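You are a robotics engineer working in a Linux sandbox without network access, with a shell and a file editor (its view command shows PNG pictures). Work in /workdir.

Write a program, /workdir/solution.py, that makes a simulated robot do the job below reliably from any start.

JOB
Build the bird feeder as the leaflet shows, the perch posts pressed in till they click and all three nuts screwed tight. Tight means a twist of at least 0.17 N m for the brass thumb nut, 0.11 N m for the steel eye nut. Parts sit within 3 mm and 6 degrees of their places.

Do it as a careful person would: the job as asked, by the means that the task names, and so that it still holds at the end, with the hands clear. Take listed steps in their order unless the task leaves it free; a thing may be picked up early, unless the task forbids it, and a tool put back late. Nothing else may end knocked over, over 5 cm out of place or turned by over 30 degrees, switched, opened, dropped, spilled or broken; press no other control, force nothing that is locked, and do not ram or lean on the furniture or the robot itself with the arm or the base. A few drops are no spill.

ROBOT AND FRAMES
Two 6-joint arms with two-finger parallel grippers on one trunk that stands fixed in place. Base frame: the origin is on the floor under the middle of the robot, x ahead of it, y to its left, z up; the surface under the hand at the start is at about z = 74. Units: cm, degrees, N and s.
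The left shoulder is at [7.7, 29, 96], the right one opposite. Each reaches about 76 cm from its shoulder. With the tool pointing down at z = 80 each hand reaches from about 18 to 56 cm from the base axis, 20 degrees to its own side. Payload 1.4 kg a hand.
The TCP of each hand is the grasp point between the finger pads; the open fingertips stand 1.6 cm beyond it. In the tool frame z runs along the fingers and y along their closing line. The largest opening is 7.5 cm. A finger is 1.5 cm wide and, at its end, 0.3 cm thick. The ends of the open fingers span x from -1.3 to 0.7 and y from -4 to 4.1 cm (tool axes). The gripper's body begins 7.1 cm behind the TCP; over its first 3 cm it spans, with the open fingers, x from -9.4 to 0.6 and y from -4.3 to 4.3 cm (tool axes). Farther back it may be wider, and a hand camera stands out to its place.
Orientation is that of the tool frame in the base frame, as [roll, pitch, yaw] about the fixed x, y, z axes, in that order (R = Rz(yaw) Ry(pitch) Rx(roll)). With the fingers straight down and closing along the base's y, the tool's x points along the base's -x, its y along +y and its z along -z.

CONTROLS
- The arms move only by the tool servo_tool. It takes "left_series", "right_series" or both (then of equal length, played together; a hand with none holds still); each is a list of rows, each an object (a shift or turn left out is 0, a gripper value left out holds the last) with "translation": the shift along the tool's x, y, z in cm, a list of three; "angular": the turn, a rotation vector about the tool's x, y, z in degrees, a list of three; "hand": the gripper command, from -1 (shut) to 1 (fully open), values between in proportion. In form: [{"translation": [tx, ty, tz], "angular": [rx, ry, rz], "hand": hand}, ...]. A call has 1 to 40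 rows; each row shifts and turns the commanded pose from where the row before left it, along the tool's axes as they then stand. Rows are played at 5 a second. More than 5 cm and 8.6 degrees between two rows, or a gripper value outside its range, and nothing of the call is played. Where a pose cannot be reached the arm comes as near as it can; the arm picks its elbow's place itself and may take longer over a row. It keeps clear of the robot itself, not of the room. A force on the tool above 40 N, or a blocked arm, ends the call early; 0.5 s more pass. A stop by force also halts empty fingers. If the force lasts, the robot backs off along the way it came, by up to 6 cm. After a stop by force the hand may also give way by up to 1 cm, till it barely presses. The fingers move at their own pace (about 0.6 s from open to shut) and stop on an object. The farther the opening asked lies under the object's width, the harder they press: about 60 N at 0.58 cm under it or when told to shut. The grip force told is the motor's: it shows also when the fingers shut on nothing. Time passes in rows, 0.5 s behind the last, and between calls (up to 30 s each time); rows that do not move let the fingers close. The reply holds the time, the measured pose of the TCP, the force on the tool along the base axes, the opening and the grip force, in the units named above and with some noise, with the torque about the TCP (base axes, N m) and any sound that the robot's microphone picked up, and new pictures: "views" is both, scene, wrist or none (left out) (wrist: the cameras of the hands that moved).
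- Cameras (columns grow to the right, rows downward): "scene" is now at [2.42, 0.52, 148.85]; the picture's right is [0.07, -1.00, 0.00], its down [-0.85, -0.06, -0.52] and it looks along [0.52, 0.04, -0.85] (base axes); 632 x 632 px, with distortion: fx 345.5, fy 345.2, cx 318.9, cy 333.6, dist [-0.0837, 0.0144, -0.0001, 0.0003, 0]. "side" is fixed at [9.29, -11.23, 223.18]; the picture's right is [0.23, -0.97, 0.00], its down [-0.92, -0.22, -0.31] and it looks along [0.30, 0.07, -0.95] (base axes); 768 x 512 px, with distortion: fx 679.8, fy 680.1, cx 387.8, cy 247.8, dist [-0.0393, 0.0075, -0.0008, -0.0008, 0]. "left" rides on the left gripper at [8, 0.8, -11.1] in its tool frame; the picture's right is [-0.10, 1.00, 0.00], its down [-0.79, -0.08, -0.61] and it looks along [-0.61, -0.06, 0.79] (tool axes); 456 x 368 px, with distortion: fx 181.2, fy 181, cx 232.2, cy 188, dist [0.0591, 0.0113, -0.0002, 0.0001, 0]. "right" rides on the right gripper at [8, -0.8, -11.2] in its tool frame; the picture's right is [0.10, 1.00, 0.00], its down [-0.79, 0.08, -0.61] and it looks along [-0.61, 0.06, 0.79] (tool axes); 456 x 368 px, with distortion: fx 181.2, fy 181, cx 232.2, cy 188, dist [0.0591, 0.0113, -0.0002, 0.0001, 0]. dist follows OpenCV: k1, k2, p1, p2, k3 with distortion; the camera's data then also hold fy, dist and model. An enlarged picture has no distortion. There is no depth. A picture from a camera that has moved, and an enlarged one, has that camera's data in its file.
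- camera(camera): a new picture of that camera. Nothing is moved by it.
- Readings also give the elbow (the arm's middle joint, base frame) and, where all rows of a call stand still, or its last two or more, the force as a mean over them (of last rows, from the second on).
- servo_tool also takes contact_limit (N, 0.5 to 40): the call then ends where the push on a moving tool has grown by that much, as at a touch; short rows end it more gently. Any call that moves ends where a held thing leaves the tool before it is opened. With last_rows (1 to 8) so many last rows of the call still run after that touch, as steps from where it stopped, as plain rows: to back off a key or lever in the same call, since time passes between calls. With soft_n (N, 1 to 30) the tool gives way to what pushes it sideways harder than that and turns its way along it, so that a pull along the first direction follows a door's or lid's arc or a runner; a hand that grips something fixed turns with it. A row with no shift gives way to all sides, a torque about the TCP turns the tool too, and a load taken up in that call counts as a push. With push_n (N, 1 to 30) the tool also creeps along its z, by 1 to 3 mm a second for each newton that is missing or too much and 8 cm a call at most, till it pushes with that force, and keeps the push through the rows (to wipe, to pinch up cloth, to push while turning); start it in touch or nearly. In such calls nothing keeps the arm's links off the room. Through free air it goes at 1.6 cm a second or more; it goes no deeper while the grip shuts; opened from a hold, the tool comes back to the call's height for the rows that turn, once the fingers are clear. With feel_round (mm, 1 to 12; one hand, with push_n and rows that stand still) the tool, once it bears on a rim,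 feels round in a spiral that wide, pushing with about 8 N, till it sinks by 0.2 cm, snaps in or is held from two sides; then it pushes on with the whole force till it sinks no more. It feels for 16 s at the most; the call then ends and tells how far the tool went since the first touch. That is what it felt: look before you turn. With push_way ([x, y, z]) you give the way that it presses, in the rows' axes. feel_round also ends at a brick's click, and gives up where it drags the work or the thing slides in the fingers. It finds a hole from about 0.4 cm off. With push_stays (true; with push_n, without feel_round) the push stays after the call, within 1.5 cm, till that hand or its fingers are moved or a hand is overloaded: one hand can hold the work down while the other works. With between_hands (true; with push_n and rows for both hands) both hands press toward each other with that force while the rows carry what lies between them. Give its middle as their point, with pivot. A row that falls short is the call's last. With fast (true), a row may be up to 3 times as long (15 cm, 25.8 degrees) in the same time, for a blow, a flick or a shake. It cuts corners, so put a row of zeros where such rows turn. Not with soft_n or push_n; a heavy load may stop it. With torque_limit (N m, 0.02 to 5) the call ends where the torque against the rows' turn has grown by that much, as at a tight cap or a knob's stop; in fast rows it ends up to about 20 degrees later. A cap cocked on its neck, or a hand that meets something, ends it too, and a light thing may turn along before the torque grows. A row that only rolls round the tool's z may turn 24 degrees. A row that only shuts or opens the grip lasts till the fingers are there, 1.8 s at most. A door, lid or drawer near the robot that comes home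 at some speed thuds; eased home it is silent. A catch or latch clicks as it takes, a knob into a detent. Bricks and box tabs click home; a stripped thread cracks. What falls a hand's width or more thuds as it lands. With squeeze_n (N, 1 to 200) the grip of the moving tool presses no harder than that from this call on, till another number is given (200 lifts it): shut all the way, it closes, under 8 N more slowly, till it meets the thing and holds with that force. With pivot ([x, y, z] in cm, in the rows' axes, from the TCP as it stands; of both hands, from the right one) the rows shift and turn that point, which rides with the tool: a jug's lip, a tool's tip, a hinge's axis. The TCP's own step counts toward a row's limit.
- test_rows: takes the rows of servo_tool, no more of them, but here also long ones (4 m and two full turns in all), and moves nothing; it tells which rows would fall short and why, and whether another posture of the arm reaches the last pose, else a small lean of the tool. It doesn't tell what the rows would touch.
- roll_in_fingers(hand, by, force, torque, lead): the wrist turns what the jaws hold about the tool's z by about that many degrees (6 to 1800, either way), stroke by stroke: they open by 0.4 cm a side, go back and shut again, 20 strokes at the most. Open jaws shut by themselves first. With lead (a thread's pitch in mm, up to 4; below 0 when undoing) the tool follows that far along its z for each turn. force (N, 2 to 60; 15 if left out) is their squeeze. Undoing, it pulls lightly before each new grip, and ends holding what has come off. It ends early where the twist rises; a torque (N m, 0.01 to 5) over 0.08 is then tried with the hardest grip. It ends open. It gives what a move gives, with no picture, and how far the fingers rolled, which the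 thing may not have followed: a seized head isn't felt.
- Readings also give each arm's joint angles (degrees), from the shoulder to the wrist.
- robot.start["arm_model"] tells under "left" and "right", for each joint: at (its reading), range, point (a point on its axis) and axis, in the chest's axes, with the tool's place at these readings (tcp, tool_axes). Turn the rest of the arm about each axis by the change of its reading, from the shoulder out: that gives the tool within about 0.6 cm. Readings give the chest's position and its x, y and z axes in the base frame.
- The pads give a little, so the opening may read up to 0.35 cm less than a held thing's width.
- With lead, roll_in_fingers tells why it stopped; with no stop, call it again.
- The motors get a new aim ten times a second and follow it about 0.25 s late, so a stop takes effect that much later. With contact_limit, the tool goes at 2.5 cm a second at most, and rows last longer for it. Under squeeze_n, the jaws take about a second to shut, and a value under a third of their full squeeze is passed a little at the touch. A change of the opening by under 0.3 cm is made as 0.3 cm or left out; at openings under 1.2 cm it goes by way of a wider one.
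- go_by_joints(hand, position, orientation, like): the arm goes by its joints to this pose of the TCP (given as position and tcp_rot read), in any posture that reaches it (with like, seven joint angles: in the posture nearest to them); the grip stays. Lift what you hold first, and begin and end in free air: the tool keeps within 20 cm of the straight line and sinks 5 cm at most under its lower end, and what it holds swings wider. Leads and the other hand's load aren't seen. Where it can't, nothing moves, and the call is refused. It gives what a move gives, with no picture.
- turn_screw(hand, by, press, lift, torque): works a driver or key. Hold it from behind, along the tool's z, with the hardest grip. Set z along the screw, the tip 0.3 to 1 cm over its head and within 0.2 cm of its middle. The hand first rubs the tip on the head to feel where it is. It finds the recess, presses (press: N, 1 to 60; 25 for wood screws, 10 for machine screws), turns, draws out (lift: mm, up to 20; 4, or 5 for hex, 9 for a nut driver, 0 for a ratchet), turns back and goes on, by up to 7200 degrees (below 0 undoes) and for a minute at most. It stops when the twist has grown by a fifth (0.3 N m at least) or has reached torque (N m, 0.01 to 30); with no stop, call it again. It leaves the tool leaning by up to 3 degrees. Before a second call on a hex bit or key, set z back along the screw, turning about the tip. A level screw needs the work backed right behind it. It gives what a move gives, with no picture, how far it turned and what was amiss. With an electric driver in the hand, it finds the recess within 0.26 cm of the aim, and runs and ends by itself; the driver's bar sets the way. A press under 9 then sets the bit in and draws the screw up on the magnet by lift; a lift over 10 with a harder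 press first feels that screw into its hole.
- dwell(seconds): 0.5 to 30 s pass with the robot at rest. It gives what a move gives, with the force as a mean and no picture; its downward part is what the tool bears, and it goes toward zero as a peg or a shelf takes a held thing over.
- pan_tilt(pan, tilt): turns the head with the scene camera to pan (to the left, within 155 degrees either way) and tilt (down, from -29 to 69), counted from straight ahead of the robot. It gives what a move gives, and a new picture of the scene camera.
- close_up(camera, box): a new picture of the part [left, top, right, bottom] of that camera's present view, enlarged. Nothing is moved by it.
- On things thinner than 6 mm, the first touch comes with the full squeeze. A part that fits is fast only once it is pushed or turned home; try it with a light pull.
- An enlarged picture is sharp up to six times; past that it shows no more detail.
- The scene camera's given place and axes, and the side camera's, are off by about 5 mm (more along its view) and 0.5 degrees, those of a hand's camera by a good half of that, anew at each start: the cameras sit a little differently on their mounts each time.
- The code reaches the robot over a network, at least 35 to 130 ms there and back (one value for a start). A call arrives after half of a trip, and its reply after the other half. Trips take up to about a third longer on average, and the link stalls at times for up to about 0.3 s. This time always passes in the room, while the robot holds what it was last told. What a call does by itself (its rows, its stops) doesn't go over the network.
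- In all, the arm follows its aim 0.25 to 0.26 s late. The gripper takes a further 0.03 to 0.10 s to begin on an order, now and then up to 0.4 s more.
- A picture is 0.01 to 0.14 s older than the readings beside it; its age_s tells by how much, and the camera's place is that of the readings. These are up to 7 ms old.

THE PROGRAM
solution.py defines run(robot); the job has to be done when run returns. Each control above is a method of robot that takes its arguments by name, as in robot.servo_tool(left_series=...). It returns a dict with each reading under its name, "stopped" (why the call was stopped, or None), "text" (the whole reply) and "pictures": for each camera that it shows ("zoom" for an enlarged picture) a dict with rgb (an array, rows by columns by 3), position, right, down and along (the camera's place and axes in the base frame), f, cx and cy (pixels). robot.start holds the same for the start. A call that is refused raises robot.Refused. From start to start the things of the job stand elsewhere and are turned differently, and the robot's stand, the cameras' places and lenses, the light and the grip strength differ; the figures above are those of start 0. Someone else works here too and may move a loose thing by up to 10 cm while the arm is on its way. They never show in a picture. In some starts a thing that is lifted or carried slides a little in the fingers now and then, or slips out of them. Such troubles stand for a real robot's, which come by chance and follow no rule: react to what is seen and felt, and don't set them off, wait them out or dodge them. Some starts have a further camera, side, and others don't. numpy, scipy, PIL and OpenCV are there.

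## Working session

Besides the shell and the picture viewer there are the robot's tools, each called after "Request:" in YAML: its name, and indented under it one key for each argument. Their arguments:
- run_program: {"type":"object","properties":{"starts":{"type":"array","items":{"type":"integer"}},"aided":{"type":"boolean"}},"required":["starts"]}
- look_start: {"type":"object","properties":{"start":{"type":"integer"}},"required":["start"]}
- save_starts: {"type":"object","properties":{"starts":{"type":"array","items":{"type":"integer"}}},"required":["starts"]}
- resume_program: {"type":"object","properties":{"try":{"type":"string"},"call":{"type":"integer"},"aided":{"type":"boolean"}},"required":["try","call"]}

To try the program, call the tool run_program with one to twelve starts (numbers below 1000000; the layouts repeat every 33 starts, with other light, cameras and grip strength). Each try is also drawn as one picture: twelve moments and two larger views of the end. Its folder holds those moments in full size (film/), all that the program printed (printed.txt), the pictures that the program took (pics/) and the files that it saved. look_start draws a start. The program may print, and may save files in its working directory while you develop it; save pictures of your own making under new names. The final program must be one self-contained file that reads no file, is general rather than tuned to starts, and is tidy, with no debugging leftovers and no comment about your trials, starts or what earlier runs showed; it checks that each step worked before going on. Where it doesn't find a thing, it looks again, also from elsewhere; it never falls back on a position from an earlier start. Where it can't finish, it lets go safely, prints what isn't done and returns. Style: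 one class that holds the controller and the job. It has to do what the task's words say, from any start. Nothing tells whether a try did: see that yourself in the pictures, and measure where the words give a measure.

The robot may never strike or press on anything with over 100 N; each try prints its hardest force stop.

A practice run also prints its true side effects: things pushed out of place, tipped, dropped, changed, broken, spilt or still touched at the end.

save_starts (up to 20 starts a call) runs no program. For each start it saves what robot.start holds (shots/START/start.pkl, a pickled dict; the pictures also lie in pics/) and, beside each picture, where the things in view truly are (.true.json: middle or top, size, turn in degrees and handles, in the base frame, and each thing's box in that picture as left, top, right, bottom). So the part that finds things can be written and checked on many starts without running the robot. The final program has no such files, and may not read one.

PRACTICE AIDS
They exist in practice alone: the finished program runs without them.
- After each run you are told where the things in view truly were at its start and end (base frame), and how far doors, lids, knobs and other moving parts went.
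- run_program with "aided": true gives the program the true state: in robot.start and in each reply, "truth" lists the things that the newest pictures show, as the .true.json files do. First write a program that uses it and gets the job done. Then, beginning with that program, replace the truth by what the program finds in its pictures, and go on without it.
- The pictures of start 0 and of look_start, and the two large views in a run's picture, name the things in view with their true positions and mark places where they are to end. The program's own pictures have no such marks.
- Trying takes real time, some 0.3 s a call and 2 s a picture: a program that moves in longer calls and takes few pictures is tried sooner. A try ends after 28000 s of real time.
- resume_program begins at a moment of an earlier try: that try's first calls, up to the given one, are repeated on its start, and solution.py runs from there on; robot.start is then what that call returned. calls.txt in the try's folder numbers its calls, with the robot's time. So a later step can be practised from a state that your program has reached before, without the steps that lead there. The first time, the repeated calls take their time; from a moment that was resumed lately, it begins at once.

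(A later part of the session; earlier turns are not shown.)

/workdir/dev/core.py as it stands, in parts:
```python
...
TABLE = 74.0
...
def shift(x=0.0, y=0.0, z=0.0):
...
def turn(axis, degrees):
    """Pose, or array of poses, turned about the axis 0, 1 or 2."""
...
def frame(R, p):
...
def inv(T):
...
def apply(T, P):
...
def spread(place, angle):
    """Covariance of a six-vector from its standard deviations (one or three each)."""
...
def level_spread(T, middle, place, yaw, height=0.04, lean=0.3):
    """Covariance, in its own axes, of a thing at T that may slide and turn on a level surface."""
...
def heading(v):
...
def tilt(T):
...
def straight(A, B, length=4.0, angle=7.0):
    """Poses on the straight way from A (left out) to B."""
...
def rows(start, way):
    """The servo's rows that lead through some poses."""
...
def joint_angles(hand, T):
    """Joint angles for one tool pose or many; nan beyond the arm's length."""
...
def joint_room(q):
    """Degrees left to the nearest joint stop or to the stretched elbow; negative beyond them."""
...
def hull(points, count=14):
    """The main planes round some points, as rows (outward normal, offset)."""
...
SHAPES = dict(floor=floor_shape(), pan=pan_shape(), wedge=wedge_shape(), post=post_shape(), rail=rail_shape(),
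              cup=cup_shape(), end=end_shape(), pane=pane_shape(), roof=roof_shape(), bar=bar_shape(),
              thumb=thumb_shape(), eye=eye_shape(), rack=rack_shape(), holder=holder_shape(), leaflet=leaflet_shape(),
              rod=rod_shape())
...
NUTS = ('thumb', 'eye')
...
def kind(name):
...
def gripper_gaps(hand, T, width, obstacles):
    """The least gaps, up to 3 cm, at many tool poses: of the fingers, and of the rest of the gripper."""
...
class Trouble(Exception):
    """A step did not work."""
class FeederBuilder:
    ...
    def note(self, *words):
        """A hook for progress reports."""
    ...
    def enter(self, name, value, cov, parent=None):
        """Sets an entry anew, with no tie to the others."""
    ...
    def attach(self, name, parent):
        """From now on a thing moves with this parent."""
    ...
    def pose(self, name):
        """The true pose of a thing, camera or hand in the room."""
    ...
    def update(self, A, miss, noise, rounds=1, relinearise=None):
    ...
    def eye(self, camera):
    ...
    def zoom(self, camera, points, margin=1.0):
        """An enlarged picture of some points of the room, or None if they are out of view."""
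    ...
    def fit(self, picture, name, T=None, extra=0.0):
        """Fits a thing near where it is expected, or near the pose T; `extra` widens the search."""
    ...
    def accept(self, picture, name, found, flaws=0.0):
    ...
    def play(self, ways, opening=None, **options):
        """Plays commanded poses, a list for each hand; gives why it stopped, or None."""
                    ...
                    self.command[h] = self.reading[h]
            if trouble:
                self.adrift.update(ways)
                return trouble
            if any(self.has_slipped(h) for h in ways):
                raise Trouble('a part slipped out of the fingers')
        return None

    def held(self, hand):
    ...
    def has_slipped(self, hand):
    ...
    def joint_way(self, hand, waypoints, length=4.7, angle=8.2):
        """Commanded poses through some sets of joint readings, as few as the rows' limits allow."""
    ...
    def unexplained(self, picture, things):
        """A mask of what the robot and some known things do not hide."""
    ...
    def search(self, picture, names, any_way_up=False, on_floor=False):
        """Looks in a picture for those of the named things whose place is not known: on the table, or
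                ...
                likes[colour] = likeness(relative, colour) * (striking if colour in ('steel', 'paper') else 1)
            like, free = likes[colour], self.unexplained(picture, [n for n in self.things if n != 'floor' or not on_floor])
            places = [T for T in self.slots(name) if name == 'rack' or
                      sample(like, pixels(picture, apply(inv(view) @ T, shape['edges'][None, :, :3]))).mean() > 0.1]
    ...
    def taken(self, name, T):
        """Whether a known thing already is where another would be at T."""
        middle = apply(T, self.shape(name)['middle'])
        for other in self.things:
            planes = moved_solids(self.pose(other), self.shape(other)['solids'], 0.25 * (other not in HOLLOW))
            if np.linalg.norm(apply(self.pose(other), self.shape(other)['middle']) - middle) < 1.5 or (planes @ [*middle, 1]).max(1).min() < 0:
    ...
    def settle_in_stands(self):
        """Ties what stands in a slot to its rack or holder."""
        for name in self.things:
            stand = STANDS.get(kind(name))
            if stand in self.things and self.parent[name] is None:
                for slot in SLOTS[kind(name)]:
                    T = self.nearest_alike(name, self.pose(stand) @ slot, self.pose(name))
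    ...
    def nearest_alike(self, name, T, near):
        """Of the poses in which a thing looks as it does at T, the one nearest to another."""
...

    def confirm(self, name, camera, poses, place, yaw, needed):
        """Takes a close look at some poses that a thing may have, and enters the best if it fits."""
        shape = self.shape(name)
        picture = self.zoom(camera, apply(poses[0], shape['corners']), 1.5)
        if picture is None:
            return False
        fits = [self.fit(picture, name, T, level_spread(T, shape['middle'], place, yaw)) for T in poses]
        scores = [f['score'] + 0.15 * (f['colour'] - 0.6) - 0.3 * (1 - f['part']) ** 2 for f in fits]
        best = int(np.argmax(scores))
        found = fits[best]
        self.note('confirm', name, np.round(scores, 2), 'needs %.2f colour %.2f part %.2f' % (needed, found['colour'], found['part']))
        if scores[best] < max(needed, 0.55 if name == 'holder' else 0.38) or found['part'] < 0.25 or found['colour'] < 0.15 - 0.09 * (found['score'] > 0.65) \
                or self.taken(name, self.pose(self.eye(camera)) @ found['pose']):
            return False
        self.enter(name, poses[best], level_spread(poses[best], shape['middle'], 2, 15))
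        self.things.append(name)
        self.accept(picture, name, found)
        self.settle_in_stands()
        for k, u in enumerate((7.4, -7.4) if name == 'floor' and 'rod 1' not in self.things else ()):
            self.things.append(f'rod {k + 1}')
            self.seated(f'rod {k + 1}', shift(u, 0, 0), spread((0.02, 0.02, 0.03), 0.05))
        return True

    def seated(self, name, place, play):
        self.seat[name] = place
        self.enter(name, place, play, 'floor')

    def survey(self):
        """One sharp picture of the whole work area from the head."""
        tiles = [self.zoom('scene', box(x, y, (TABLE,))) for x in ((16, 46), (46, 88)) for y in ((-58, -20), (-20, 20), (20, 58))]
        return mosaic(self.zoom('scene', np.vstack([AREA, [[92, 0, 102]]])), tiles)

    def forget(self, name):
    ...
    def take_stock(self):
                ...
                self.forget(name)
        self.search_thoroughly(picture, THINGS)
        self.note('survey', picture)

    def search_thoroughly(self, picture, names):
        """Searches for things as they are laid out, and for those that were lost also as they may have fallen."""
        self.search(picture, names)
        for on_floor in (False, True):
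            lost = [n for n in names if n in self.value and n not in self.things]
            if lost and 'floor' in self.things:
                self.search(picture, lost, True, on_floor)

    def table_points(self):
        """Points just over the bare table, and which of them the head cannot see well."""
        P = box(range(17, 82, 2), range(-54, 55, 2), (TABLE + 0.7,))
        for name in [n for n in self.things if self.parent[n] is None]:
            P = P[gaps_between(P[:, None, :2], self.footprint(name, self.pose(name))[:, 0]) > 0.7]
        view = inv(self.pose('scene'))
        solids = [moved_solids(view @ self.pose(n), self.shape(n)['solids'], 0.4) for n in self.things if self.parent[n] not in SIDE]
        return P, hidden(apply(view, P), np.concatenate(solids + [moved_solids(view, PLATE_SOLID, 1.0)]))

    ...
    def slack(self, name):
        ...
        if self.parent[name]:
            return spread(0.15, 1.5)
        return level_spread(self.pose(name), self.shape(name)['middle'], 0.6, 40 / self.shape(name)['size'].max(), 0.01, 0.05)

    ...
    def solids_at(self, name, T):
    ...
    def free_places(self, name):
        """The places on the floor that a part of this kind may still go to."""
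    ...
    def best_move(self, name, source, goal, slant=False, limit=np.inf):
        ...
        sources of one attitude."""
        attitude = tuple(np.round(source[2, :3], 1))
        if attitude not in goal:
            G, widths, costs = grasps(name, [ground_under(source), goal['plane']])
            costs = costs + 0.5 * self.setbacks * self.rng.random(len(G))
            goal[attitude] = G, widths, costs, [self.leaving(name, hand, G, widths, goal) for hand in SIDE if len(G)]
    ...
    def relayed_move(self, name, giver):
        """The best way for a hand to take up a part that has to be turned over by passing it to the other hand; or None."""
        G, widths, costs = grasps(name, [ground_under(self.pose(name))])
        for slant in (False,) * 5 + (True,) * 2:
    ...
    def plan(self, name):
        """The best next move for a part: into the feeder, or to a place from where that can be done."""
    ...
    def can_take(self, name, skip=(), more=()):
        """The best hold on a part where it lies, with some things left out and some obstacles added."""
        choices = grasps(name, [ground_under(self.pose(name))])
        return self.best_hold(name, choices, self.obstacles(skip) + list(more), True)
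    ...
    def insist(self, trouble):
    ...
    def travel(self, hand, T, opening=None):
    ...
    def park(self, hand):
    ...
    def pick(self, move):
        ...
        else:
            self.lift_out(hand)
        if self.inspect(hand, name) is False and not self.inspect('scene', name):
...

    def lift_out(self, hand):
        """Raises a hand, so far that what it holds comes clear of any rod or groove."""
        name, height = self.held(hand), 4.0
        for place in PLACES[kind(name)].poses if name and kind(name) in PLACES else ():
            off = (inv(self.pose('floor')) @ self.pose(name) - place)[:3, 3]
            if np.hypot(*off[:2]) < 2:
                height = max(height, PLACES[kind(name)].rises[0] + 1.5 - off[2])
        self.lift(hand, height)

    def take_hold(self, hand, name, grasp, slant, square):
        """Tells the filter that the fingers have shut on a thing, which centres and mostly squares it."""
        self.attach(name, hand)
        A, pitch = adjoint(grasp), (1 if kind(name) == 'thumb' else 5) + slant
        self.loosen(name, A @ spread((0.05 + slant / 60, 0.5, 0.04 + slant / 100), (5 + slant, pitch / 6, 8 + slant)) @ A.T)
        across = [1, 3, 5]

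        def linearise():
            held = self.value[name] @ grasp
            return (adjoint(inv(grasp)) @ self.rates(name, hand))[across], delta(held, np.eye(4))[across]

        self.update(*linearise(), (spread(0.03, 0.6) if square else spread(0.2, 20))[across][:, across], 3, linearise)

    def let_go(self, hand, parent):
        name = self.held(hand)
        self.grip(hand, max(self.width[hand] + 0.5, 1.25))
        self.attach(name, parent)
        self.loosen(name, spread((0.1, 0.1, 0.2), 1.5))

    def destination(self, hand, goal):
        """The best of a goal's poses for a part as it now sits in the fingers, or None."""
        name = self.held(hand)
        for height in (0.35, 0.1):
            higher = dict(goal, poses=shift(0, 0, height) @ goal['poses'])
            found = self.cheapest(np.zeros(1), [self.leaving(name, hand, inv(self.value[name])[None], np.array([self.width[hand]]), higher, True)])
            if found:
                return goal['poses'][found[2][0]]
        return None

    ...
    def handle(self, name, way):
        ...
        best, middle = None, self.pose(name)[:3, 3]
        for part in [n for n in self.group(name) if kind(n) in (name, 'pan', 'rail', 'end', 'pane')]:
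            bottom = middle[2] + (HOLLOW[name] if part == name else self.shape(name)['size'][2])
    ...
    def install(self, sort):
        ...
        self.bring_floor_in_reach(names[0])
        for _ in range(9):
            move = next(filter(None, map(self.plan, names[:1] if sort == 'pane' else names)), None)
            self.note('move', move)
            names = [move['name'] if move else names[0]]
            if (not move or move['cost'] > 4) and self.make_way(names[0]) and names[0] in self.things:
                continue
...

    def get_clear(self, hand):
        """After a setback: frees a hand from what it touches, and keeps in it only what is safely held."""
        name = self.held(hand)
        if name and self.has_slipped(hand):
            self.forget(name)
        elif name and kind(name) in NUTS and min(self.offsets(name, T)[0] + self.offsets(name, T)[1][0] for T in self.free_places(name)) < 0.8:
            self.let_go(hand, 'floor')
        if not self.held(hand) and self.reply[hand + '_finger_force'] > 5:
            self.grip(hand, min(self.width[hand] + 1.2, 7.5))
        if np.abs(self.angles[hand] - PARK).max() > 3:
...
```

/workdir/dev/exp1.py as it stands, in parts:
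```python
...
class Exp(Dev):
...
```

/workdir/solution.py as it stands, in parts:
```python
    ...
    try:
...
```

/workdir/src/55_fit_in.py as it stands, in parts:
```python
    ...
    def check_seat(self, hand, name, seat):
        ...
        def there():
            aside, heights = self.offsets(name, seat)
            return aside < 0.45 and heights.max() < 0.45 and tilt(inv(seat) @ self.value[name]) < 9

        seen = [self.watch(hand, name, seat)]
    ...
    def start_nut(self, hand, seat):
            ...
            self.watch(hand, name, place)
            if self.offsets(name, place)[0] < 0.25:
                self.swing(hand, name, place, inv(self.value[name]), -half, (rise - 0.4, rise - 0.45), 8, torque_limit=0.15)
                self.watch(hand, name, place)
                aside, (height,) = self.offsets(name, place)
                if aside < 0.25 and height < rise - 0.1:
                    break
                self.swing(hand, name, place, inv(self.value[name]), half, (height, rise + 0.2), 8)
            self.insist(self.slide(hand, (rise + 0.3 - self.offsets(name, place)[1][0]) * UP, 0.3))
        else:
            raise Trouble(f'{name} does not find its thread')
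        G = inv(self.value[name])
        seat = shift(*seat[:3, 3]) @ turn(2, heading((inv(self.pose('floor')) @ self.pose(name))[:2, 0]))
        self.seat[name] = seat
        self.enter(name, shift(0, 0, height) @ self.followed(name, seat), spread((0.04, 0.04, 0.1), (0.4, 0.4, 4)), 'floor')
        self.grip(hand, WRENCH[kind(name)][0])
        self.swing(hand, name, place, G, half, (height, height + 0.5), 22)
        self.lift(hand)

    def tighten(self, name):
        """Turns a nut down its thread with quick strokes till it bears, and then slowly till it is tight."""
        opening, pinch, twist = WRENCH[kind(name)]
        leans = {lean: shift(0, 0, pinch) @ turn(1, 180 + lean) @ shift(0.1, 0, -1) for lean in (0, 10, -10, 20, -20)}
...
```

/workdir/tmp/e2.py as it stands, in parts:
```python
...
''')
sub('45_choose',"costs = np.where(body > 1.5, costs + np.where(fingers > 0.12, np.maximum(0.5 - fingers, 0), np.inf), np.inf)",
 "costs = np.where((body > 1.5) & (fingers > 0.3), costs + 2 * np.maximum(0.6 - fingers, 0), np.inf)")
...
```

```bash
cd /workdir && cat dev/rig.py | cut -c1-220; cat tools/mk.py; cat tmp/dry2.py | cut -c1-200
```

```text
"""dev wrapper: logging, pictures, snapshots for resume"""
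from core import *
import core,sys,pickle,time,os,traceback,glob
from show import overlay
np.set_printoptions(suppress=True,linewidth=200,precision=2)
class Proxy:
    def __init__(s,robot,n=0): s.r=robot; s.n=n; s.start=robot.start; s.Refused=robot.Refused; s.t=robot.start['t']; s.log=open('moves.txt','w',buffering=1); s.w={}; s.w0=time.time()
    def __getattr__(s,k):
        def f(**a):
            w=time.time(); out=getattr(s.r,k)(**a); w=time.time()-w; s.w[k]=s.w.get(k,0)+w; s.n+=1; s.t=out.get('t',s.t)
            if k not in('close_up','test_rows'):
                hs=[h for h in SIDE if h+'_series' in a or a.get('hand')==h]
                s.log.write('%d %.1f (%.1f) %s %s rows%s %s\n'%(s.n,s.t,w,k,{x:v for x,v in a.items() if 'series' not in x},[len(a.get(h+'_series',[])) for h in hs],' '.join('%s p%s F%s M%s w%s f%s'%(h[0],out[h+'_positio
            return out
        return f
def said(r): return [l for l in r['text'].split('\n') if l and not l.startswith(('left_','right_','chest','head','t:')) and 'joints allow' not in l and 'stops so far' not in l]
class Dev(FeederBuilder):
    k=0; keep=True; most=12; tries=4
    def note(s,*w):
        if w[0]=='fit':
            _,n,p,f=w; s.k+=1
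            print('   [%d] %s %s s%.2f n%d part%.2f moved%.2f odd%.0f'%(s.k,p['camera'],n,f['score'],f['count'],f['part'],f['moved'],f.get('odd',0)))
            if s.keep:
                im=p.get('im'); p['im']=overlay(p,s.shape(n),f['pose'],s.screens(p,n),1.5,(255,0,255) if f['score']>0.38 else (255,0,0),im); p.setdefault('k',s.k)
                cv2.imwrite('f%04d.jpg'%p['k'],p['im'][...,::-1])
                if n in s.things and (s.parent[n] in SIDE or s.keep=='all'): pickle.dump(dict(pic={k:p[k] for k in('rgb','f','cx','cy','camera')},view=s.pose(s.eye(p['camera'])),poses={m:s.pose(m) for m in s.things+list(
        elif w[0]=='around':
            _,p,sh,f,ap=w; s.k+=1; print('   [%d] %s ALL s%.2f n%d part0.00 moved%.2f odd%.0f'%(s.k,p['camera'],f['score'],f['count'],ap[0],f.get('odd',0)))
            if s.keep: p['im']=overlay(p,sh,f['pose'],NOTHING,1.5,(0,255,255)); p.setdefault('k',s.k); cv2.imwrite('f%04d.jpg'%p['k'],p['im'][...,::-1])
        elif w[0]=='route':
            if w[1]: print('#%d %.0fs carry'%(s.robot.n,s.robot.t),w[1],'RRT' if not w[2] else 'zmax %.0f'%s.tools_at(s.carrier(w[1]),np.array(w[2]))[:,2,3].max())
        elif w[0]=='snap': s.snap(w[1:])
        elif w[0]=='move': print('#%d %.0fs'%(s.robot.n,s.robot.t),say(w[1]))
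        elif w[0]=='setback': print('#%d %.0fs SETBACK'%(s.robot.n,s.robot.t),w[1],[(f.name,f.lineno) for f in traceback.extract_tb(w[1].__traceback__)[1:]] if isinstance(w[1],Trouble) else traceback.format_exc()); s.bad
        elif w[0]=='offsets':
            if str(w[1])!=getattr(s,'lastoff',''): print('      off',w[1])
            s.lastoff=str(w[1])
        elif w[0]=='hunted':
            M=w[1]; im=M['rgb'].copy(); view=inv(s.pose(s.eye(M['camera'])))
            for n in s.things: overlay(M,s.shape(n),view@s.pose(n),s.screens(M,n),1,im=im)
            cv2.imwrite('hunt%d.jpg'%s.robot.n,im[...,::-1]); print('hunted; missing',[n for n in THINGS if n not in s.things])
        elif w[0]=='survey':
            M=w[1]; im=M['rgb'].copy(); view=inv(s.pose('scene'))
            for n in s.things: overlay(M,s.shape(n),view@s.pose(n),s.screens(M,n),1,im=im)
            cv2.imwrite('survey%d.jpg'%s.robot.n,cv2.resize(im[im.shape[0]//4:im.shape[0]*4//5],None,fx=.6,fy=.6,interpolation=cv2.INTER_AREA)[...,::-1]); print('missing',[n for n in THINGS if n not in s.things])
        else: print('#%d %.0fs'%(s.robot.n,s.robot.t),*[said({'text':x}) if isinstance(x,str) and '\n' in x else x for x in w])
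    def snap(s,tag=''):
        d={k:v for k,v in s.__dict__.items() if k!='robot'}
        d['lens']={c:{k:v for k,v in p.items() if k in('rgb','f','cx','cy','dist')} for c,p in s.lens.items()}; d['reply']={k:v for k,v in s.reply.items() if k!='pictures'}
        pickle.dump(d,open('snap%04d.pkl'%s.robot.n,'wb')); print('SNAP',s.robot.n,tag,'t=%.0f wall %.0f cpu %.0f'%(s.robot.t,time.time()-s.robot.w0,time.process_time()),{k:int(v) for k,v in s.robot.w.items()})
def boot(robot,snap=None):
    sys.stdout=open('out.txt','w',buffering=1)
    if snap is None: return Dev(Proxy(robot))
    b=Dev.__new__(Dev); b.__dict__.update(pickle.load(open(snap,'rb'))); b.robot=Proxy(robot,int(snap[-8:-4])); b.__dict__.setdefault('adrift',set()); b.__dict__.setdefault('mirages',[]); return b
def say(m): return None if m is None else 'MOVE %s %s RELAY cost %.1f w%.1f slant %.0f grasp %s'%(m['name'],m['hand'],m['cost'],m['width'],apart(m['grasp'],m['reach'])[1],m['grasp'][:3,2:].T.ravel()) if m.get('relayed') 
#!/usr/bin/env python3
"""mk.py RUN CALL 'body' -> writes a dev solution.py"""
import sys,subprocess,textwrap
snap='' if sys.argv[1]=='-' else ",'/workdir/runs/%s/snap%04d.pkl'"%(sys.argv[1],int(sys.argv[2]))
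open('/workdir/solution.py','w').write('''import sys; sys.path.insert(0,'/workdir/dev')
from rig import *
def run(robot):
    b=boot(robot%s)
    def do(*names):
        for n in names:
            while n not in b.seat:
                m=b.plan(n); print(say(m)); b.carry_out(m); b.snap(n)
    try:
%s
    except Exception: print(traceback.format_exc())
'''%(snap,textwrap.indent(sys.argv[3],' '*8)))
subprocess.run(['python3','/workdir/tools/build.py'],cwd='/workdir')
"""kinematic dry run: no pictures"""
import sys; args=sys.argv[1:]; sys.argv=sys.argv[:1]; __name__='x'
sys.path.insert(0,'/workdir/dev')
from rig import *
import glob
def load(st):
    b=FeederBuilder.__new__(FeederBuilder); b.__dict__.update(pickle.load(open(glob.glob('/workdir/runs/03[12]_start%d/snap*.pkl'%st)[0],'rb'))); return b
import traceback
class KR:
    class Refused(Exception): pass
    def __init__(s,b): s.b=b; s.T={h:links(h,PARK)[-1] for h in SIDE}; s.w={h:7.5 for h in SIDE}; s.t=0; s.n=0; s.turned=0; s.pz=0
    def rep(s,stopped=None,text=''):
        r=dict(stopped=stopped,text=text,t=s.t)
        for h in SIDE:
            r.update({h+'_position':s.T[h][:3,3].tolist(),h+'_tcp_rot':Rotation.from_matrix(s.T[h][:3,:3]).as_euler('xyz',degrees=True),h+'_width':s.w[h],h+'_force':[0,0,0],h+'_ft_torque':[0,0,0],h+'_
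        return r
    def go_by_joints(s,**a): return s.rep()
    def servo_tool(s,**a):
        s.n+=1; text=''; st=None; caller=[f.name for f in traceback.extract_stack()]
        for h in SIDE:
            R=a.get(h+'_series',[]); s.t+=0.2*len(R)+0.6*bool(R)
            for r in R:
                k=3 if a.get('fast') else 1
                if np.linalg.norm(r['translation'])>5*k or np.linalg.norm(r['angular'])>8.6*k or not np.isfinite(r['translation']+r['angular']).all(): raise s.Refused('row %s in %s'%(r,caller[-6:]))
                if 'torque_limit' in a and 'tighten' in caller:
                    s.turned+=abs(r['angular'][2])
                    if s.turned>2000: st='the torque grew'; break
                s.T[h]=s.T[h]@step(np.r_[r['translation'],np.array(r['angular'])*DEG])
                if joint_room(joint_angles(h,s.T[h]))<-6: print('   BEYOND',caller[-6:],joint_angles(h,s.T[h]))
                if 'hand' in r: s.w[h]=3.75*(r['hand']+1) if r['hand']>-1 else s.b.ew
        if 'press_post' in caller and 'close_on' not in caller: text='heard: snap'
        if 'start_nut' in caller: s.turned=0
        return s.rep(st,text)
class Sim(FeederBuilder):
    def out(s,*w): print('  %4.0fs sim %4.0f'%(time.time()-s.t0,s.robot.t),*w,flush=True)
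    def note(s,*w):
        if w[0]=='setback': s.out('SETBACK',w[1],[(f.name) for f in traceback.extract_tb(w[1].__traceback__)[1:]] if isinstance(w[1],Trouble) else traceback.format_exc())
        if w[0]=='snap' or (w[0]=='setback' and not s.setbacks): pickle.dump({k:v for k,v in s.__dict__.items() if k not in('robot','begin','learn_hands')},open('/workdir/tmp/dry/%s%d.pkl'%('last' if 
        if w[0]=='setback':
            if s.setbacks>=2: raise KeyboardInterrupt
        if w[0]=='move' and V: s.out(str(say(w[1])).split(' to ')[0])
        if w[0] in('drag','relay','rake'): s.out(*w[:3 if w[0]=='relay' else 9])
        if w[0]=='route' and w[1] and (V or not w[2]):
            if not w[2]: s.out('carry',w[1],'RRT')
            else: P=s.tools_at(s.carrier(w[1]),np.array(w[2]))[:,:3,3]; s.out('   carry',w[1],'n',len(P),'z %.0f %.0f %.0f'%(P[0,2],P[:,2].max(),P[-1,2]),'xmin %.0f'%P[:,0].min())
    def inspect(s,c,n,*a,**k): s.pics+=1; return True
    def sight(s,*a): s.pics+=1; return True
    def look_around(s,h): s.pics+=1
    def take_stock(s):
        for h in SIDE: s.park(h)
    def hunt(s,names):
        n=names[0]; t=time.time(); P,bl=s.table_points(); v=s.viewpoints(P); s.out('hunt',n,len(P),bl.sum(),len(v),max(x[2][bl].sum() for x in v),'%.1fs'%(time.time()-t)); s.things.append(n); s.seated
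    def install(s,sort):
        try: FeederBuilder.install(s,sort)
        except StopIteration: pass
    def route(s,h,a,g,w,o,l,m):
        t=time.time(); r=FeederBuilder.route(s,h,a,g,w,o,l,m); t=time.time()-t
        if t>1.5: s.out('route %.1fs'%t,m,r is not None,h,np.round(a),np.round(g),s.held(h),[f.name for f in traceback.extract_stack()][-6:-2])
        return r
    def close_on(s,m): s.ew=m['width']-0.05; FeederBuilder.close_on(s,m)
def ldry(n):
    b=FeederBuilder.__new__(FeederBuilder); b.__dict__.update(pickle.load(open('/workdir/tmp/dry/%s.pkl'%n,'rb'))); return b
V=args[0]=='v'
R=args[V]=='r'
for st in map(int,args[V+R:]):
    b=load(st)
    if R: b=ldry('last%d'%st); b.__class__=Sim; b.t0=time.time(); b.robot=KR(b); b.robot.T=dict(b.reading); b.call('go_by_joints'); b.command=dict(b.reading); b.begin=b.learn_hands=lambda:None; print(
    b; b.__class__=Sim; b.t0=time.time(); b.seat={n:b.value[n] for n in b.things if kind(n)=='rod'}; b.robot=KR(b); b.pics=0; b.st=st
    b.call('go_by_joints'); b.command=dict(b.reading)
    print('START',st,np.round(b.pose('floor')[:2,3]))
    b.begin=lambda:None; b.learn_hands=lambda:None
    with contextlib.suppress(KeyboardInterrupt): b.build()
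    b.out('calls',b.robot.n,'pics',b.pics)
```

```bash
cd /workdir && grep -n -A9 "^def level_spread\|^def spread\|^def tilt\|^def apart" src/*.py | cut -c1-200; sed -n '/^def match_shape/,$p' src/25_find.py | cut -c1-200; cat tools/ed.py
```

```text
src/00_head.py:78:def apart(A, B):
src/00_head.py-79-    """Distance and angle between two poses."""
src/00_head.py-80-    d = delta(A, B)
src/00_head.py-81-    return np.linalg.norm(d[:3]), np.linalg.norm(d[3:]) / DEG
src/00_head.py-82-
src/00_head.py-83-
src/00_head.py-84-def adjoint(T):
src/00_head.py-85-    R = T[:3, :3]
src/00_head.py-86-    return np.block([[R, np.cross(T[:3, 3], R.T).T], [np.zeros((3, 3)), R]])
src/00_head.py-87-
--
src/00_head.py:89:def spread(place, angle):
src/00_head.py-90-    """Covariance of a six-vector from its standard deviations (one or three each)."""
src/00_head.py-91-    return np.diag(np.r_[np.ones(3) * place, np.ones(3) * angle * DEG] ** 2)
src/00_head.py-92-
src/00_head.py-93-
src/00_head.py:94:def level_spread(T, middle, place, yaw, height=0.04, lean=0.3):
src/00_head.py-95-    """Covariance, in its own axes, of a thing at T that may slide and turn on a level surface."""
src/00_head.py-96-    A = adjoint(frame(T[:3, :3].T, middle))
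src/00_head.py-97-    return A @ spread((place, place, height), (lean, lean, yaw)) @ A.T
src/00_head.py-98-
src/00_head.py-99-
src/00_head.py-100-def heading(v):
src/00_head.py-101-    return np.arctan2(v[1], v[0]) / DEG
src/00_head.py-102-
src/00_head.py-103-
src/00_head.py:104:def tilt(T):
src/00_head.py-105-    return np.arccos(np.clip(T[2, 2], -1, 1)) / DEG
src/00_head.py-106-
src/00_head.py-107-
src/00_head.py-108-def straight(A, B, length=4.0, angle=7.0):
src/00_head.py-109-    """Poses on the straight way from A (left out) to B."""
src/00_head.py-110-    far, turned = apart(A, B)
src/00_head.py-111-    n = max(1, int(np.ceil(max(far / length, turned / angle))))
src/00_head.py-112-    d = delta(A, B)
src/00_head.py-113-    return [A @ step(d * k / n) for k in range(1, n + 1)]
def match_shape(picture, view, shape, rest_poses, window, like, free):
    """Tries a shape at all headings and places in a window.  Gives (score, pose in the room), the best first."""
    middle = ground(picture, view, (window[:2] + window[2:]) / 2, TABLE + apply(rest_poses[0], shape['middle'])[2])
    scale = picture['f'] / apply(inv(view), middle)[2]
    radius = scale * np.linalg.norm(shape['size']) / 2
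    level = int(np.clip(2 ** np.round(np.log2(radius ** 0.5 / 2.6)), 1, 8))
    pad = int(1.5 * radius / level) + 3
    low, high = (window[:2] // level).astype(int), (window[2:] // level).astype(int) + 1

    def cut(image, outside):
        image = np.pad(image[max(low[1] - pad, 0):high[1] + pad, max(low[0] - pad, 0):high[0] + pad],
                       [(max(pad - low[1], 0), 2 * pad), (max(pad - low[0], 0), 2 * pad)], constant_values=outside)
        return np.lib.stride_tricks.sliding_window_view(image, (high - low)[::-1])

    def small(image):
        return cv2.resize(image.astype(np.float32), None, fx=1 / level, fy=1 / level, interpolation=cv2.INTER_AREA)

    known = small(free)
    edges = [cut(m * known + 0.25 * (1 - known), 0.25) for m in edge_maps(picture, level)]
    colour = cut(small(like) * known + 0.4 * (1 - known), 0.4)
    centre, found = pixels(picture, apply(inv(view), middle)), []
    for rest in rest_poses:
        upright = np.hypot(*rest[2, :2]) < 0.01
        span = shape['headings'] if upright else 360
        for yaw in np.linspace(-span / 2, span / 2, int(np.ceil(span * DEG * radius / (2.0 * level))), endpoint=False):
            T = shift(middle[0], middle[1], TABLE) @ turn(2, yaw) @ rest
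            P, normals, outline, _ = visible_edges(endless(picture), shape, inv(view) @ T, NOTHING)
            if outline.sum() < 12:
                continue
            some = np.unique(np.linspace(0, len(P) - 1, 110).astype(int))
            at = (pixels(picture, apply(inv(view) @ T, P[some])) - centre) / level + pad
            normals, outline = normals[some], outline[some]
            ways = np.round(np.arctan2(normals[:, 1], normals[:, 0]) * 8 / np.pi).astype(int) % 8
            score = sum(edges[w][v, u] for w, (u, v) in zip(ways, np.clip(np.round(at), 0, 2 * pad).astype(int))) / len(some)
            inside = (at - 1.3 * normals - pad) * np.resize([1, 1, 0.5], len(at))[:, None] + pad
            for points, weight in ((inside, 0.4), (at + 2.5 * normals, -0.2)):
                points = np.clip(np.round(points[outline][::2]), 0, 2 * pad).astype(int)
                score += weight * sum(colour[v, u] for u, v in points) / len(points)
            best = np.unravel_index(score.argmax(), score.shape)
            place = ground(picture, view, (low + best[::-1] + 0.5) * level - 0.5, middle[2])
            found.append((score[best], shift(*(place - middle)) @ T))
    return sorted(found, key=lambda f: -f[0])
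import re
def sub(f,a,b,n=1):
    p='/workdir/src/'+f+'.py'; s=open(p).read(); assert s.count(a)>=1,(f,a[:60]); assert n!=1 or s.count(a)==1,('many',f,a[:60]); open(p,'w').write(s.replace(a,b))
def func(f,name,new):
    """replace a def (method or function) by new text ('' deletes)"""
    p='/workdir/src/'+f+'.py'; s=open(p).read(); m=re.search(r'^( *)def %s\('%name,s,re.M); assert m,(f,name)
    e=re.compile(r'\n+(?= {0,%d}[^ \n])|\n*\Z'%len(m.group(1))).search(s,m.end())
    open(p,'w').write(s[:m.start()]+new.strip('\n')+s[e.start():] if new else s[:m.start()]+s[e.end():])
```

```bash
cd /workdir && cat > tmp/e1.py <<'E'
import sys; sys.path.insert(0,'tools')
from ed import *
# slips are known at once
sub('30_class',"""            if trouble:
                self.adrift.update(ways)
                return trouble
            if any(self.has_slipped(h) for h in ways):
                raise Trouble('a part slipped out of the fingers')
        return None
""","""            self.adrift.update(ways if trouble else ())
            for h in filter(self.held, ways):
                if 'left the tool' in str(trouble) or self.width[h] < min(0.4 * self.pinch[h], 0.5):
                    self.forget(self.held(h))
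                    raise Trouble('a part slipped out of the fingers')
            if trouble:
                return trouble
        return None
""")
func('30_class','has_slipped','')
func('70_job','get_clear','''
    def get_clear(self, hand):
        """After a setback: frees a hand from what it touches."""
        if not self.held(hand) and self.reply[hand + '_finger_force'] > 5:
            self.grip(hand, min(self.width[hand] + 1.2, 7.5))
        if np.abs(self.angles[hand] - PARK).max() > 3:
            with contextlib.suppress(Trouble):
                self.lift_out(hand)
''')
func('50_move','lift_out','''
    def lift_out(self, hand):
        """Raises a hand, so far that what it holds comes clear of any rod or groove.  What holds fast there is left."""
        name, height = self.held(hand), 4.0
        for place in self.free_places(name) if name and kind(name) in PLACES else ():
            off, rise = (inv(self.pose('floor')) @ self.pose(name) - place)[:3, 3], PLACES[kind(name)].rises[0]
            if np.hypot(*off[:2]) < 2 and -1 < off[2] < rise + 1.5:
                height = max(height, rise + 1.5 - off[2])
                if self.holds_fast(hand):
                    self.leave_in(hand, place)
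                    self.lift(hand)
                    raise Trouble(f'{name} holds fast')
        self.lift(hand, height)

    def holds_fast(self, hand):
        """Tries with a light pull whether what a hand holds is fast."""
        start, low = self.command[hand], self.pose(hand)[2, 3]
        for _ in range(6):
            self.slide(hand, 0.25 * UP, 0.13)
            self.note('pulled', round(self.pose(hand)[2, 3] - low, 2), self.reply[hand + '_force'])
            if self.reply[hand + '_force'][2] < -6:
                self.play({hand: straight(self.command[hand], start, 0.3)})
                return True
            if self.pose(hand)[2, 3] > low + 0.6:
                break
        return False

    def leave_in(self, hand, place):
        """Lets go of a part that holds fast at its place; a post or nut then only needs fastening."""
        name = self.held(hand)
        if kind(name) not in FASTENED:
            return self.let_go(hand, 'floor')
        height = np.clip(self.offsets(name, place)[1][0], 0, PLACES[kind(name)].rises[0] - 0.2)
        self.seat[name] = place = shift(*place[:3, 3]) @ turn(2, heading((inv(self.pose('floor')) @ self.pose(name))[:2, 0]))
        self.enter(name, shift(0, 0, height) @ self.followed(name, place), spread((0.04, 0.04, 0.1), (0.4, 0.4, 4)), 'floor')
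        return self.grip(hand, WRENCH[kind(name)][0] if kind(name) in NUTS else 3.0)
''')
sub('55_fit_in',"""            if self.offsets(name, place)[0] < 0.25:
                self.swing(hand, name, place, inv(self.value[name]), -half, (rise - 0.4, rise - 0.45), 8, torque_limit=0.15)
                self.watch(hand, name, place)
                aside, (height,) = self.offsets(name, place)
                if aside < 0.25 and height < rise - 0.1:
                    break
                self.swing(hand, name, place, inv(self.value[name]), half, (height, rise + 0.2), 8)
            self.insist(self.slide(hand, (rise + 0.3 - self.offsets(name, place)[1][0]) * UP, 0.3))
        else:
            raise Trouble(f'{name} does not find its thread')
        G = inv(self.value[name])
        seat = shift(*seat[:3, 3]) @ turn(2, heading((inv(self.pose('floor')) @ self.pose(name))[:2, 0]))
        self.seat[name] = seat
        self.enter(name, shift(0, 0, height) @ self.followed(name, seat), spread((0.04, 0.04, 0.1), (0.4, 0.4, 4)), 'floor')
        self.grip(hand, WRENCH[kind(name)][0])
        self.swing(hand, name, place, G, half, (height, height + 0.5), 22)
        self.lift(hand)
""","""            G = inv(self.value[name])
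            self.swing(hand, name, place, G, -half, (rise - 0.4, rise - 0.45), 8, torque_limit=0.15)
            self.watch(hand, name, place)
            aside, (height,) = self.offsets(name, place)
            if self.holds_fast(hand) or (attempt > 1 and aside < 0.25 and height < rise - 0.1):
                self.leave_in(hand, seat)
                self.swing(hand, name, place, G, half, (rise - 0.3, rise + 0.2), 22)
                return self.lift(hand)
            self.swing(hand, name, place, G, half, (rise + 0.3, rise + 0.3), 8)
        raise Trouble(f'{name} does not find its thread')
""")
sub('55_fit_in',"""            return aside < 0.45 and heights.max() < 0.45 and tilt(inv(seat) @ self.value[name]) < 9
""","""            play = 0.45 + 0.2 * (kind(name) == 'pan')    # the height of its thin rim is hard to see
            return max(aside, heights.max()) < play and np.ptp(heights) < 0.5 and tilt(inv(seat) @ self.value[name]) < 9
""")
E
sed -n '/def start_nut/,/def tighten/p' src/55_fit_in.py | head -5; grep -n "swung\|off \[" runs/033_start9/out.txt | sed -n '/swung/{x;p;x;p};h' | grep -A3 -B1 "None [0-9]* -[0-9]* .* \(2.3[0-9]\|0.[56][0-9]\)$" | head -40 | cut -c1-140
```

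```text
    def start_nut(self, hand, seat):
        """Sets the nut that a hand holds on its thread and gives it a first stroke."""
        name = self.held(hand)
        rise = PLACES[kind(name)].rises[0]
        place, half = self.stroke(hand, name, seat, inv(self.value[name]))
1230:      off [ 0.09 -0.07  0.48]
1231:#933 1115s swung None 80 -80 [-3.3, -4.7, -1.5] [0.29, -0.21, 0.02] 2.35
1237:      off [-0.16 -0.16  0.34]
1238:#937 1119s swung None -80 80 [1.5, 1.0, -0.8] [-0.05, 0.01, -0.02] 3.35
1249:      off [-0.01 -0.05  0.46]
--
1301:      off [ 0.05 -0.17  0.12]
1302:#979 1181s swung None 95 -95 [2.3, -2.3, 2.5] [0.01, 0.05, 0.05] 2.38
1303:      off [ 0.05 -0.17  0.06]
1304:#981 1185s swung None -95 95 [1.2, -1.8, -0.3] [0.0, 0.07, -0.01] 3.27
1304:#981 1185s swung None -95 95 [1.2, -1.8, -0.3] [0.0, 0.07, -0.01] 3.27
--
1336:      off [ 0.06 -0.19 -0.12]
1337:#1003 1213s swung None 95 -95 [3.0, -2.8, 0.5] [0.07, 0.08, 0.0] 2.38
1338:      off [ 0.06 -0.19 -0.18]
1339:#1005 1217s swung None -95 95 [-3.6, 2.6, -1.1] [-0.02, 0.0, -0.05] 3.27
1345:      off [ 0.06 -0.19 -0.17]
--
1462:      off [0.07 0.02 0.18]
1463:#1108 1331s swung None 117 -117 [-1.4, 1.3, -0.2] [-0.09, -0.04, 0.04] 2.38
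1464:      off [0.07 0.02 0.11]
1465:#1110 1335s swung None -117 117 [1.9, 0.1, 1.4] [0.02, -0.01, -0.02] 3.27
1465:#1110 1335s swung None -117 117 [1.9, 0.1, 1.4] [0.02, -0.01, -0.02] 3.27
1471:#1114 1340s swung None 118 -117 [0.6, -0.4, 1.3] [-0.12, -0.02, 0.07] 2.38
1472:      off [0.07 0.01 0.04]
1473:#1116 1344s swung None -117 117 [1.0, 1.1, 1.0] [-0.01, -0.01, -0.03] 3.27
1479:      off [0.06 0.02 0.08]
--
1506:      off [ 0.05  0.03 -0.07]
1507:#1138 1375s swung None 117 -117 [0.8, -1.7, 2.7] [0.05, -0.02, 0.04] 2.38
1508:      off [ 0.05  0.03 -0.14]
1509:#1140 1379s swung None -118 117 [1.0, 0.1, -0.7] [0.05, 0.02, 0.01] 3.27
1515:      off [ 0.05  0.03 -0.13]
1516:#1144 1384s swung None 117 -117 [-0.7, 0.1, -0.2] [-0.01, -0.07, 0.09] 2.38
1517:      off [ 0.05  0.03 -0.19]
1518:#1146 1388s swung None -118 117 [1.3, -0.5, 0.6] [-0.02, 0.0, -0.02] 3.27
1518:#1146 1388s swung None -118 117 [1.3, -0.5, 0.6] [-0.02, 0.0, -0.02] 3.27
--
1612:      off [-0.01 -0.01  0.42]
1613:#1231 1495s swung None 117 -117 [1.4, -1.1, 0.8] [0.01, -0.02, 0.03] 0.62
```

```bash
cd /workdir && sed -i 's/if self.holds_fast(hand) or (attempt > 1 and aside < 0.25 and height < rise - 0.1):/if (aside < 0.25 and height < rise - 0.2) or self.holds_fast(hand):/' tmp/e1.py && cat >> tmp/e1.py <<'E'
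# fallen parts
sub('35_search',"""            like, free = likes[colour], self.unexplained(picture, [n for n in self.things if n != 'floor' or not on_floor])
""","""            beds = ['floor'] + ['pan'] * (colour != 'steel') if on_floor else []
            like, free = likes[colour], self.unexplained(picture, [n for n in self.things if kind(n) not in beds])
""")
sub('35_search',"""        for other in self.things:
            planes =""","""        for other in [n for n in self.things if kind(n) != 'rod']:
            planes =""")
func('35_search','confirm','''
    def confirm(self, name, camera, poses, place, yaw, needed):
        """Takes a close look at some poses that a thing may have, and enters the best if it fits.  A part that
        was lost may also lie askew, or on the floor."""
        shape = self.shape(name)
        picture = self.zoom(camera, apply(poses[0], shape['corners']), 1.5)
        if picture is None:
            return False
        trials = [(T, ()) for T in poses] + [(T, (0.5, 7)) for T in poses if name in self.value and kind(name) in PLACES]
        fits = [self.fit(picture, name, T, level_spread(T, shape['middle'], place, yaw, *askew)) for T, askew in trials]
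        scores = [f['score'] + 0.15 * (f['colour'] - 0.6) - 0.3 * (1 - f['part']) ** 2 - 0.05 * bool(askew) for f, (_, askew) in zip(fits, trials)]
        found, (T, askew) = fits[np.argmax(scores)], trials[np.argmax(scores)]
        self.note('confirm', name, np.round(scores, 2), 'needs %.2f colour %.2f part %.2f' % (needed, found['colour'], found['part']))
        if max(scores) < max(needed, 0.55 if name == 'holder' else 0.38) or found['part'] < 0.25 or found['colour'] < 0.15 - 0.09 * (found['score'] > 0.65) \\
                or self.taken(name, self.pose(self.eye(camera)) @ found['pose']):
            return False
        on_floor = kind(name) in PLACES and self.over_floor(name, T)
        self.enter(name, T, level_spread(T, shape['middle'], 2, 15, *((0.5, 7) if on_floor else askew)))
        self.things.append(name)
        self.accept(picture, name, found)
        if on_floor:
            self.attach(name, 'floor')
        self.settle_in_stands()
        for k, u in enumerate((7.4, -7.4) if name == 'floor' and 'rod 1' not in self.things else ()):
            self.things.append(f'rod {k + 1}')
            self.seated(f'rod {k + 1}', shift(u, 0, 0), spread((0.02, 0.02, 0.03), 0.05))
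        return True

    def over_floor(self, name, T):
        return 'floor' in self.things and (np.abs(apply(inv(self.pose('floor')) @ T, self.shape(name)['middle'])) < [15, 9.5, 99]).all()
''')
func('35_search','search_thoroughly','''
    def search_thoroughly(self, picture, names):
        """Searches for things as they are laid out, and for those that were lost also as they may have fallen:
        straight into their places, on the table, or on the floor."""
        def lost():
            return [n for n in names if n in self.value and n not in self.things and 'floor' in self.things]

        for name in [n for n in lost() if kind(n) in PLACES and kind(n) not in NUTS]:
            for T in self.pose('floor') @ np.array(self.free_places(name)):
                if np.linalg.norm((T - self.pose(name))[:2, 3]) < 2 and name not in self.things:
                    self.confirm(name, picture['camera'], [self.nearest_alike(name, T, self.pose(name))], 0.4, 3, 0.55)
        self.search(picture, names)
        for on_floor in (False, True):
            if lost():
                self.search(picture, lost(), True, on_floor)
''')
sub('45_choose',"""        attitude = tuple(np.round(source[2, :3], 1))
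        if attitude not in goal:
            G, widths, costs = grasps(name, [ground_under(source), goal['plane']])
""","""        attitude = tuple(np.round(source[2], 1))
        if attitude not in goal:
            G, widths, costs = grasps(name, [bed_of(name, source), goal['plane']])
""")
sub('45_choose',"G, widths, costs = grasps(name, [ground_under(self.pose(name))])","G, widths, costs = grasps(name, [bed_of(name, self.pose(name))])")
sub('45_choose',"choices = grasps(name, [ground_under(self.pose(name))])","choices = grasps(name, [bed_of(name, self.pose(name))])")
open('src/27_grips.py','a').write('''

def lies_sunk(name, T):
    """Whether a small part at T lies deep in a pan or in a recess of the floor."""
    heights = apply(T, SHAPES[kind(name)]['corners'])[:, 2] - TABLE
    return kind(name) in ('post',) + NUTS and 0.5 < heights.min() < 1.35 and heights.max() < 3.2


def bed_of(name, T):
    """The level that the fingers must stay above when they take a part at T, in its frame."""
    lowest = apply(T, SHAPES[kind(name)]['corners'])[:, 2].min()
    return ground_under(T, TABLE if lowest < TABLE + 0.5 else lowest if lies_sunk(name, T) else max(lowest, TABLE + 1.7))
''')
sub('40_plan',"""        for name in self.things:
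            if name not in skip:
                found += self.solids_at(name, self.pose(name))
""","""        sunk = any(self.parent[n] == 'floor' and lies_sunk(n, self.pose(n)) for n in self.loose_parts())
        for name in self.things:
            if name not in skip:
                found += self.solids_at(name, shift(0, 0, -0.7 * (sunk and name == 'floor')) @ self.pose(name))
""")
sub('37_watch',"""            return spread(0.15, 1.5)
""","""            return spread(0.15, 1.5) if name in self.seat or self.parent[name] != 'floor' else spread(0.3, 5)
""")
sub('70_job',"""        for _ in range(9):
            move = next(""","""        for helps in range(9):
            move = next(""")
sub('70_job',"if (not move or move['cost'] > 4) and self.make_way","if (not move or (move['cost'] > 4 and helps < 3)) and self.make_way")
E
python3 tmp/e1.py && python3 tools/build.py && grep -n "has_slipped" src/*.py dev/rig.py tmp/dry2.py; python3 - <<'E'
exec(open('tmp/ld.py').read())
b=ld('036_start5/snap0479.pkl')
n='post 2'; print(b.parent[n], np.round(inv(b.pose('floor'))@b.pose(n),2))
b.attach(n,'floor'); b.setbacks=0
t=time.time(); print(b.can_take(n) and b.can_take(n)['cost'], say(b.plan(n)), time.time()-t)
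E
```

```text
None [[ -0.47  -0.     0.89 -10.5 ]
 [  0.89  -0.     0.47   4.14]
 [  0.     1.     0.01   2.51]
 [  0.     0.     0.     1.  ]]
0.8603295370229725 MOVE post 2 right fit cost 3.1 w1.6 tilt 35 slant 0 to [48.47 -9.59 75.07] grasp at [0.   0.77 2.85] 0.2291088104248047
```

```bash
cd /workdir && python3 - <<'E'
import sys; sys.path.insert(0,'tools')
from ed import *
sub('60_room',"if kind(n) in (name, 'pan', 'rail', 'end', 'pane')]:","if n == name or (kind(n) in ('pan', 'rail', 'end', 'pane') and (n in self.seat or name == 'rack'))]:")
E
cat > tmp/platecal.py <<'E'
def platecal(b):
    from core import np,links,PLATE,hull,gripper_gaps,joint_room,joint_angles,shift,turn,rows,SIDE,Rotation,gaps,carried,ARM_BALLS
    import pickle
    rng=np.random.default_rng(1); out=[]
    ob=[(PLATE.min(0),PLATE.max(0),hull(PLATE))]
    for hand,s in SIDE.items():
        b.travel(hand,shift(32,20*s,92)@turn(1,180),7.5)
        n=0
        while n<90:
            T=shift(rng.uniform(14,26),rng.uniform(-20,45)*s,rng.uniform(75.5,80))@turn(2,rng.uniform(0,360))@turn(1,180-rng.uniform(0,50))@turn(2,rng.uniform(0,360))
            q=joint_angles(hand,T)
            if not joint_room(q)>4 or not joint_room(joint_angles(hand,shift(5,0,2)@T))>2: continue
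            w=b.width[hand]; T2=shift(0,0,100)@T; ob2=[(PLATE.min(0)+[0,0,100],PLATE.max(0)+[0,0,100],hull(PLATE+[0,0,100]))]
            f,g=gripper_gaps(hand,T2[None],w,ob2)
            if not -0.3<min(f[0],g[0])<2.2: continue
            way=b.joint_way(hand,[joint_angles(hand,shift(5,0,2)@T)],9,20)+[T]
            if len(way)>40: continue
            try: r=b.robot.test_rows(**{hand+'_series':rows(b.command[hand],way)})['text']
            except Exception as e: r=str(e)
            n+=1; out.append((hand,T,w,f[0],g[0],len(way),r)); print(hand,round(f[0],2),round(g[0],2),len(way),r.replace('\n',' | ')[:260])
        b.park(hand)
    pickle.dump(out,open('plate.pkl','wb'))
E
python3 tools/mk.py - 0 "b.begin(); b.persist(b.learn_hands); b.snap('surveyed')
for n in THINGS:
    if n not in b.things:
        try: b.hunt([n])
        except Trouble as e: print('HUNT FAILED',n,e)
for h in SIDE: b.park(h)
b.snap('hunted')
if os.getcwd().endswith('start20') or 'start20' in os.getcwd():
    sys.path.insert(0,'/workdir/tmp'); from platecal import platecal; platecal(b)"; ls runs | tail -3; head -c 300 runs/036_start5/printed.txt
```

```text
036_start12
036_start16
036_start5
```

```bash
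cd /workdir && sed -i 's/while n<90/while n<8/; s/default_rng(1)/default_rng()/' tmp/platecal.py && python3 tools/mk.py - 0 "b.begin(); b.persist(b.learn_hands); b.snap('surveyed')
for n in THINGS:
    if n not in b.things:
        try: b.hunt([n])
        except Trouble as e: print('HUNT FAILED',n,e)
for h in SIDE: b.park(h)
b.snap('hunted')
sys.path.insert(0,'/workdir/tmp'); from platecal import platecal; platecal(b)"
```

```text
(no output)
```

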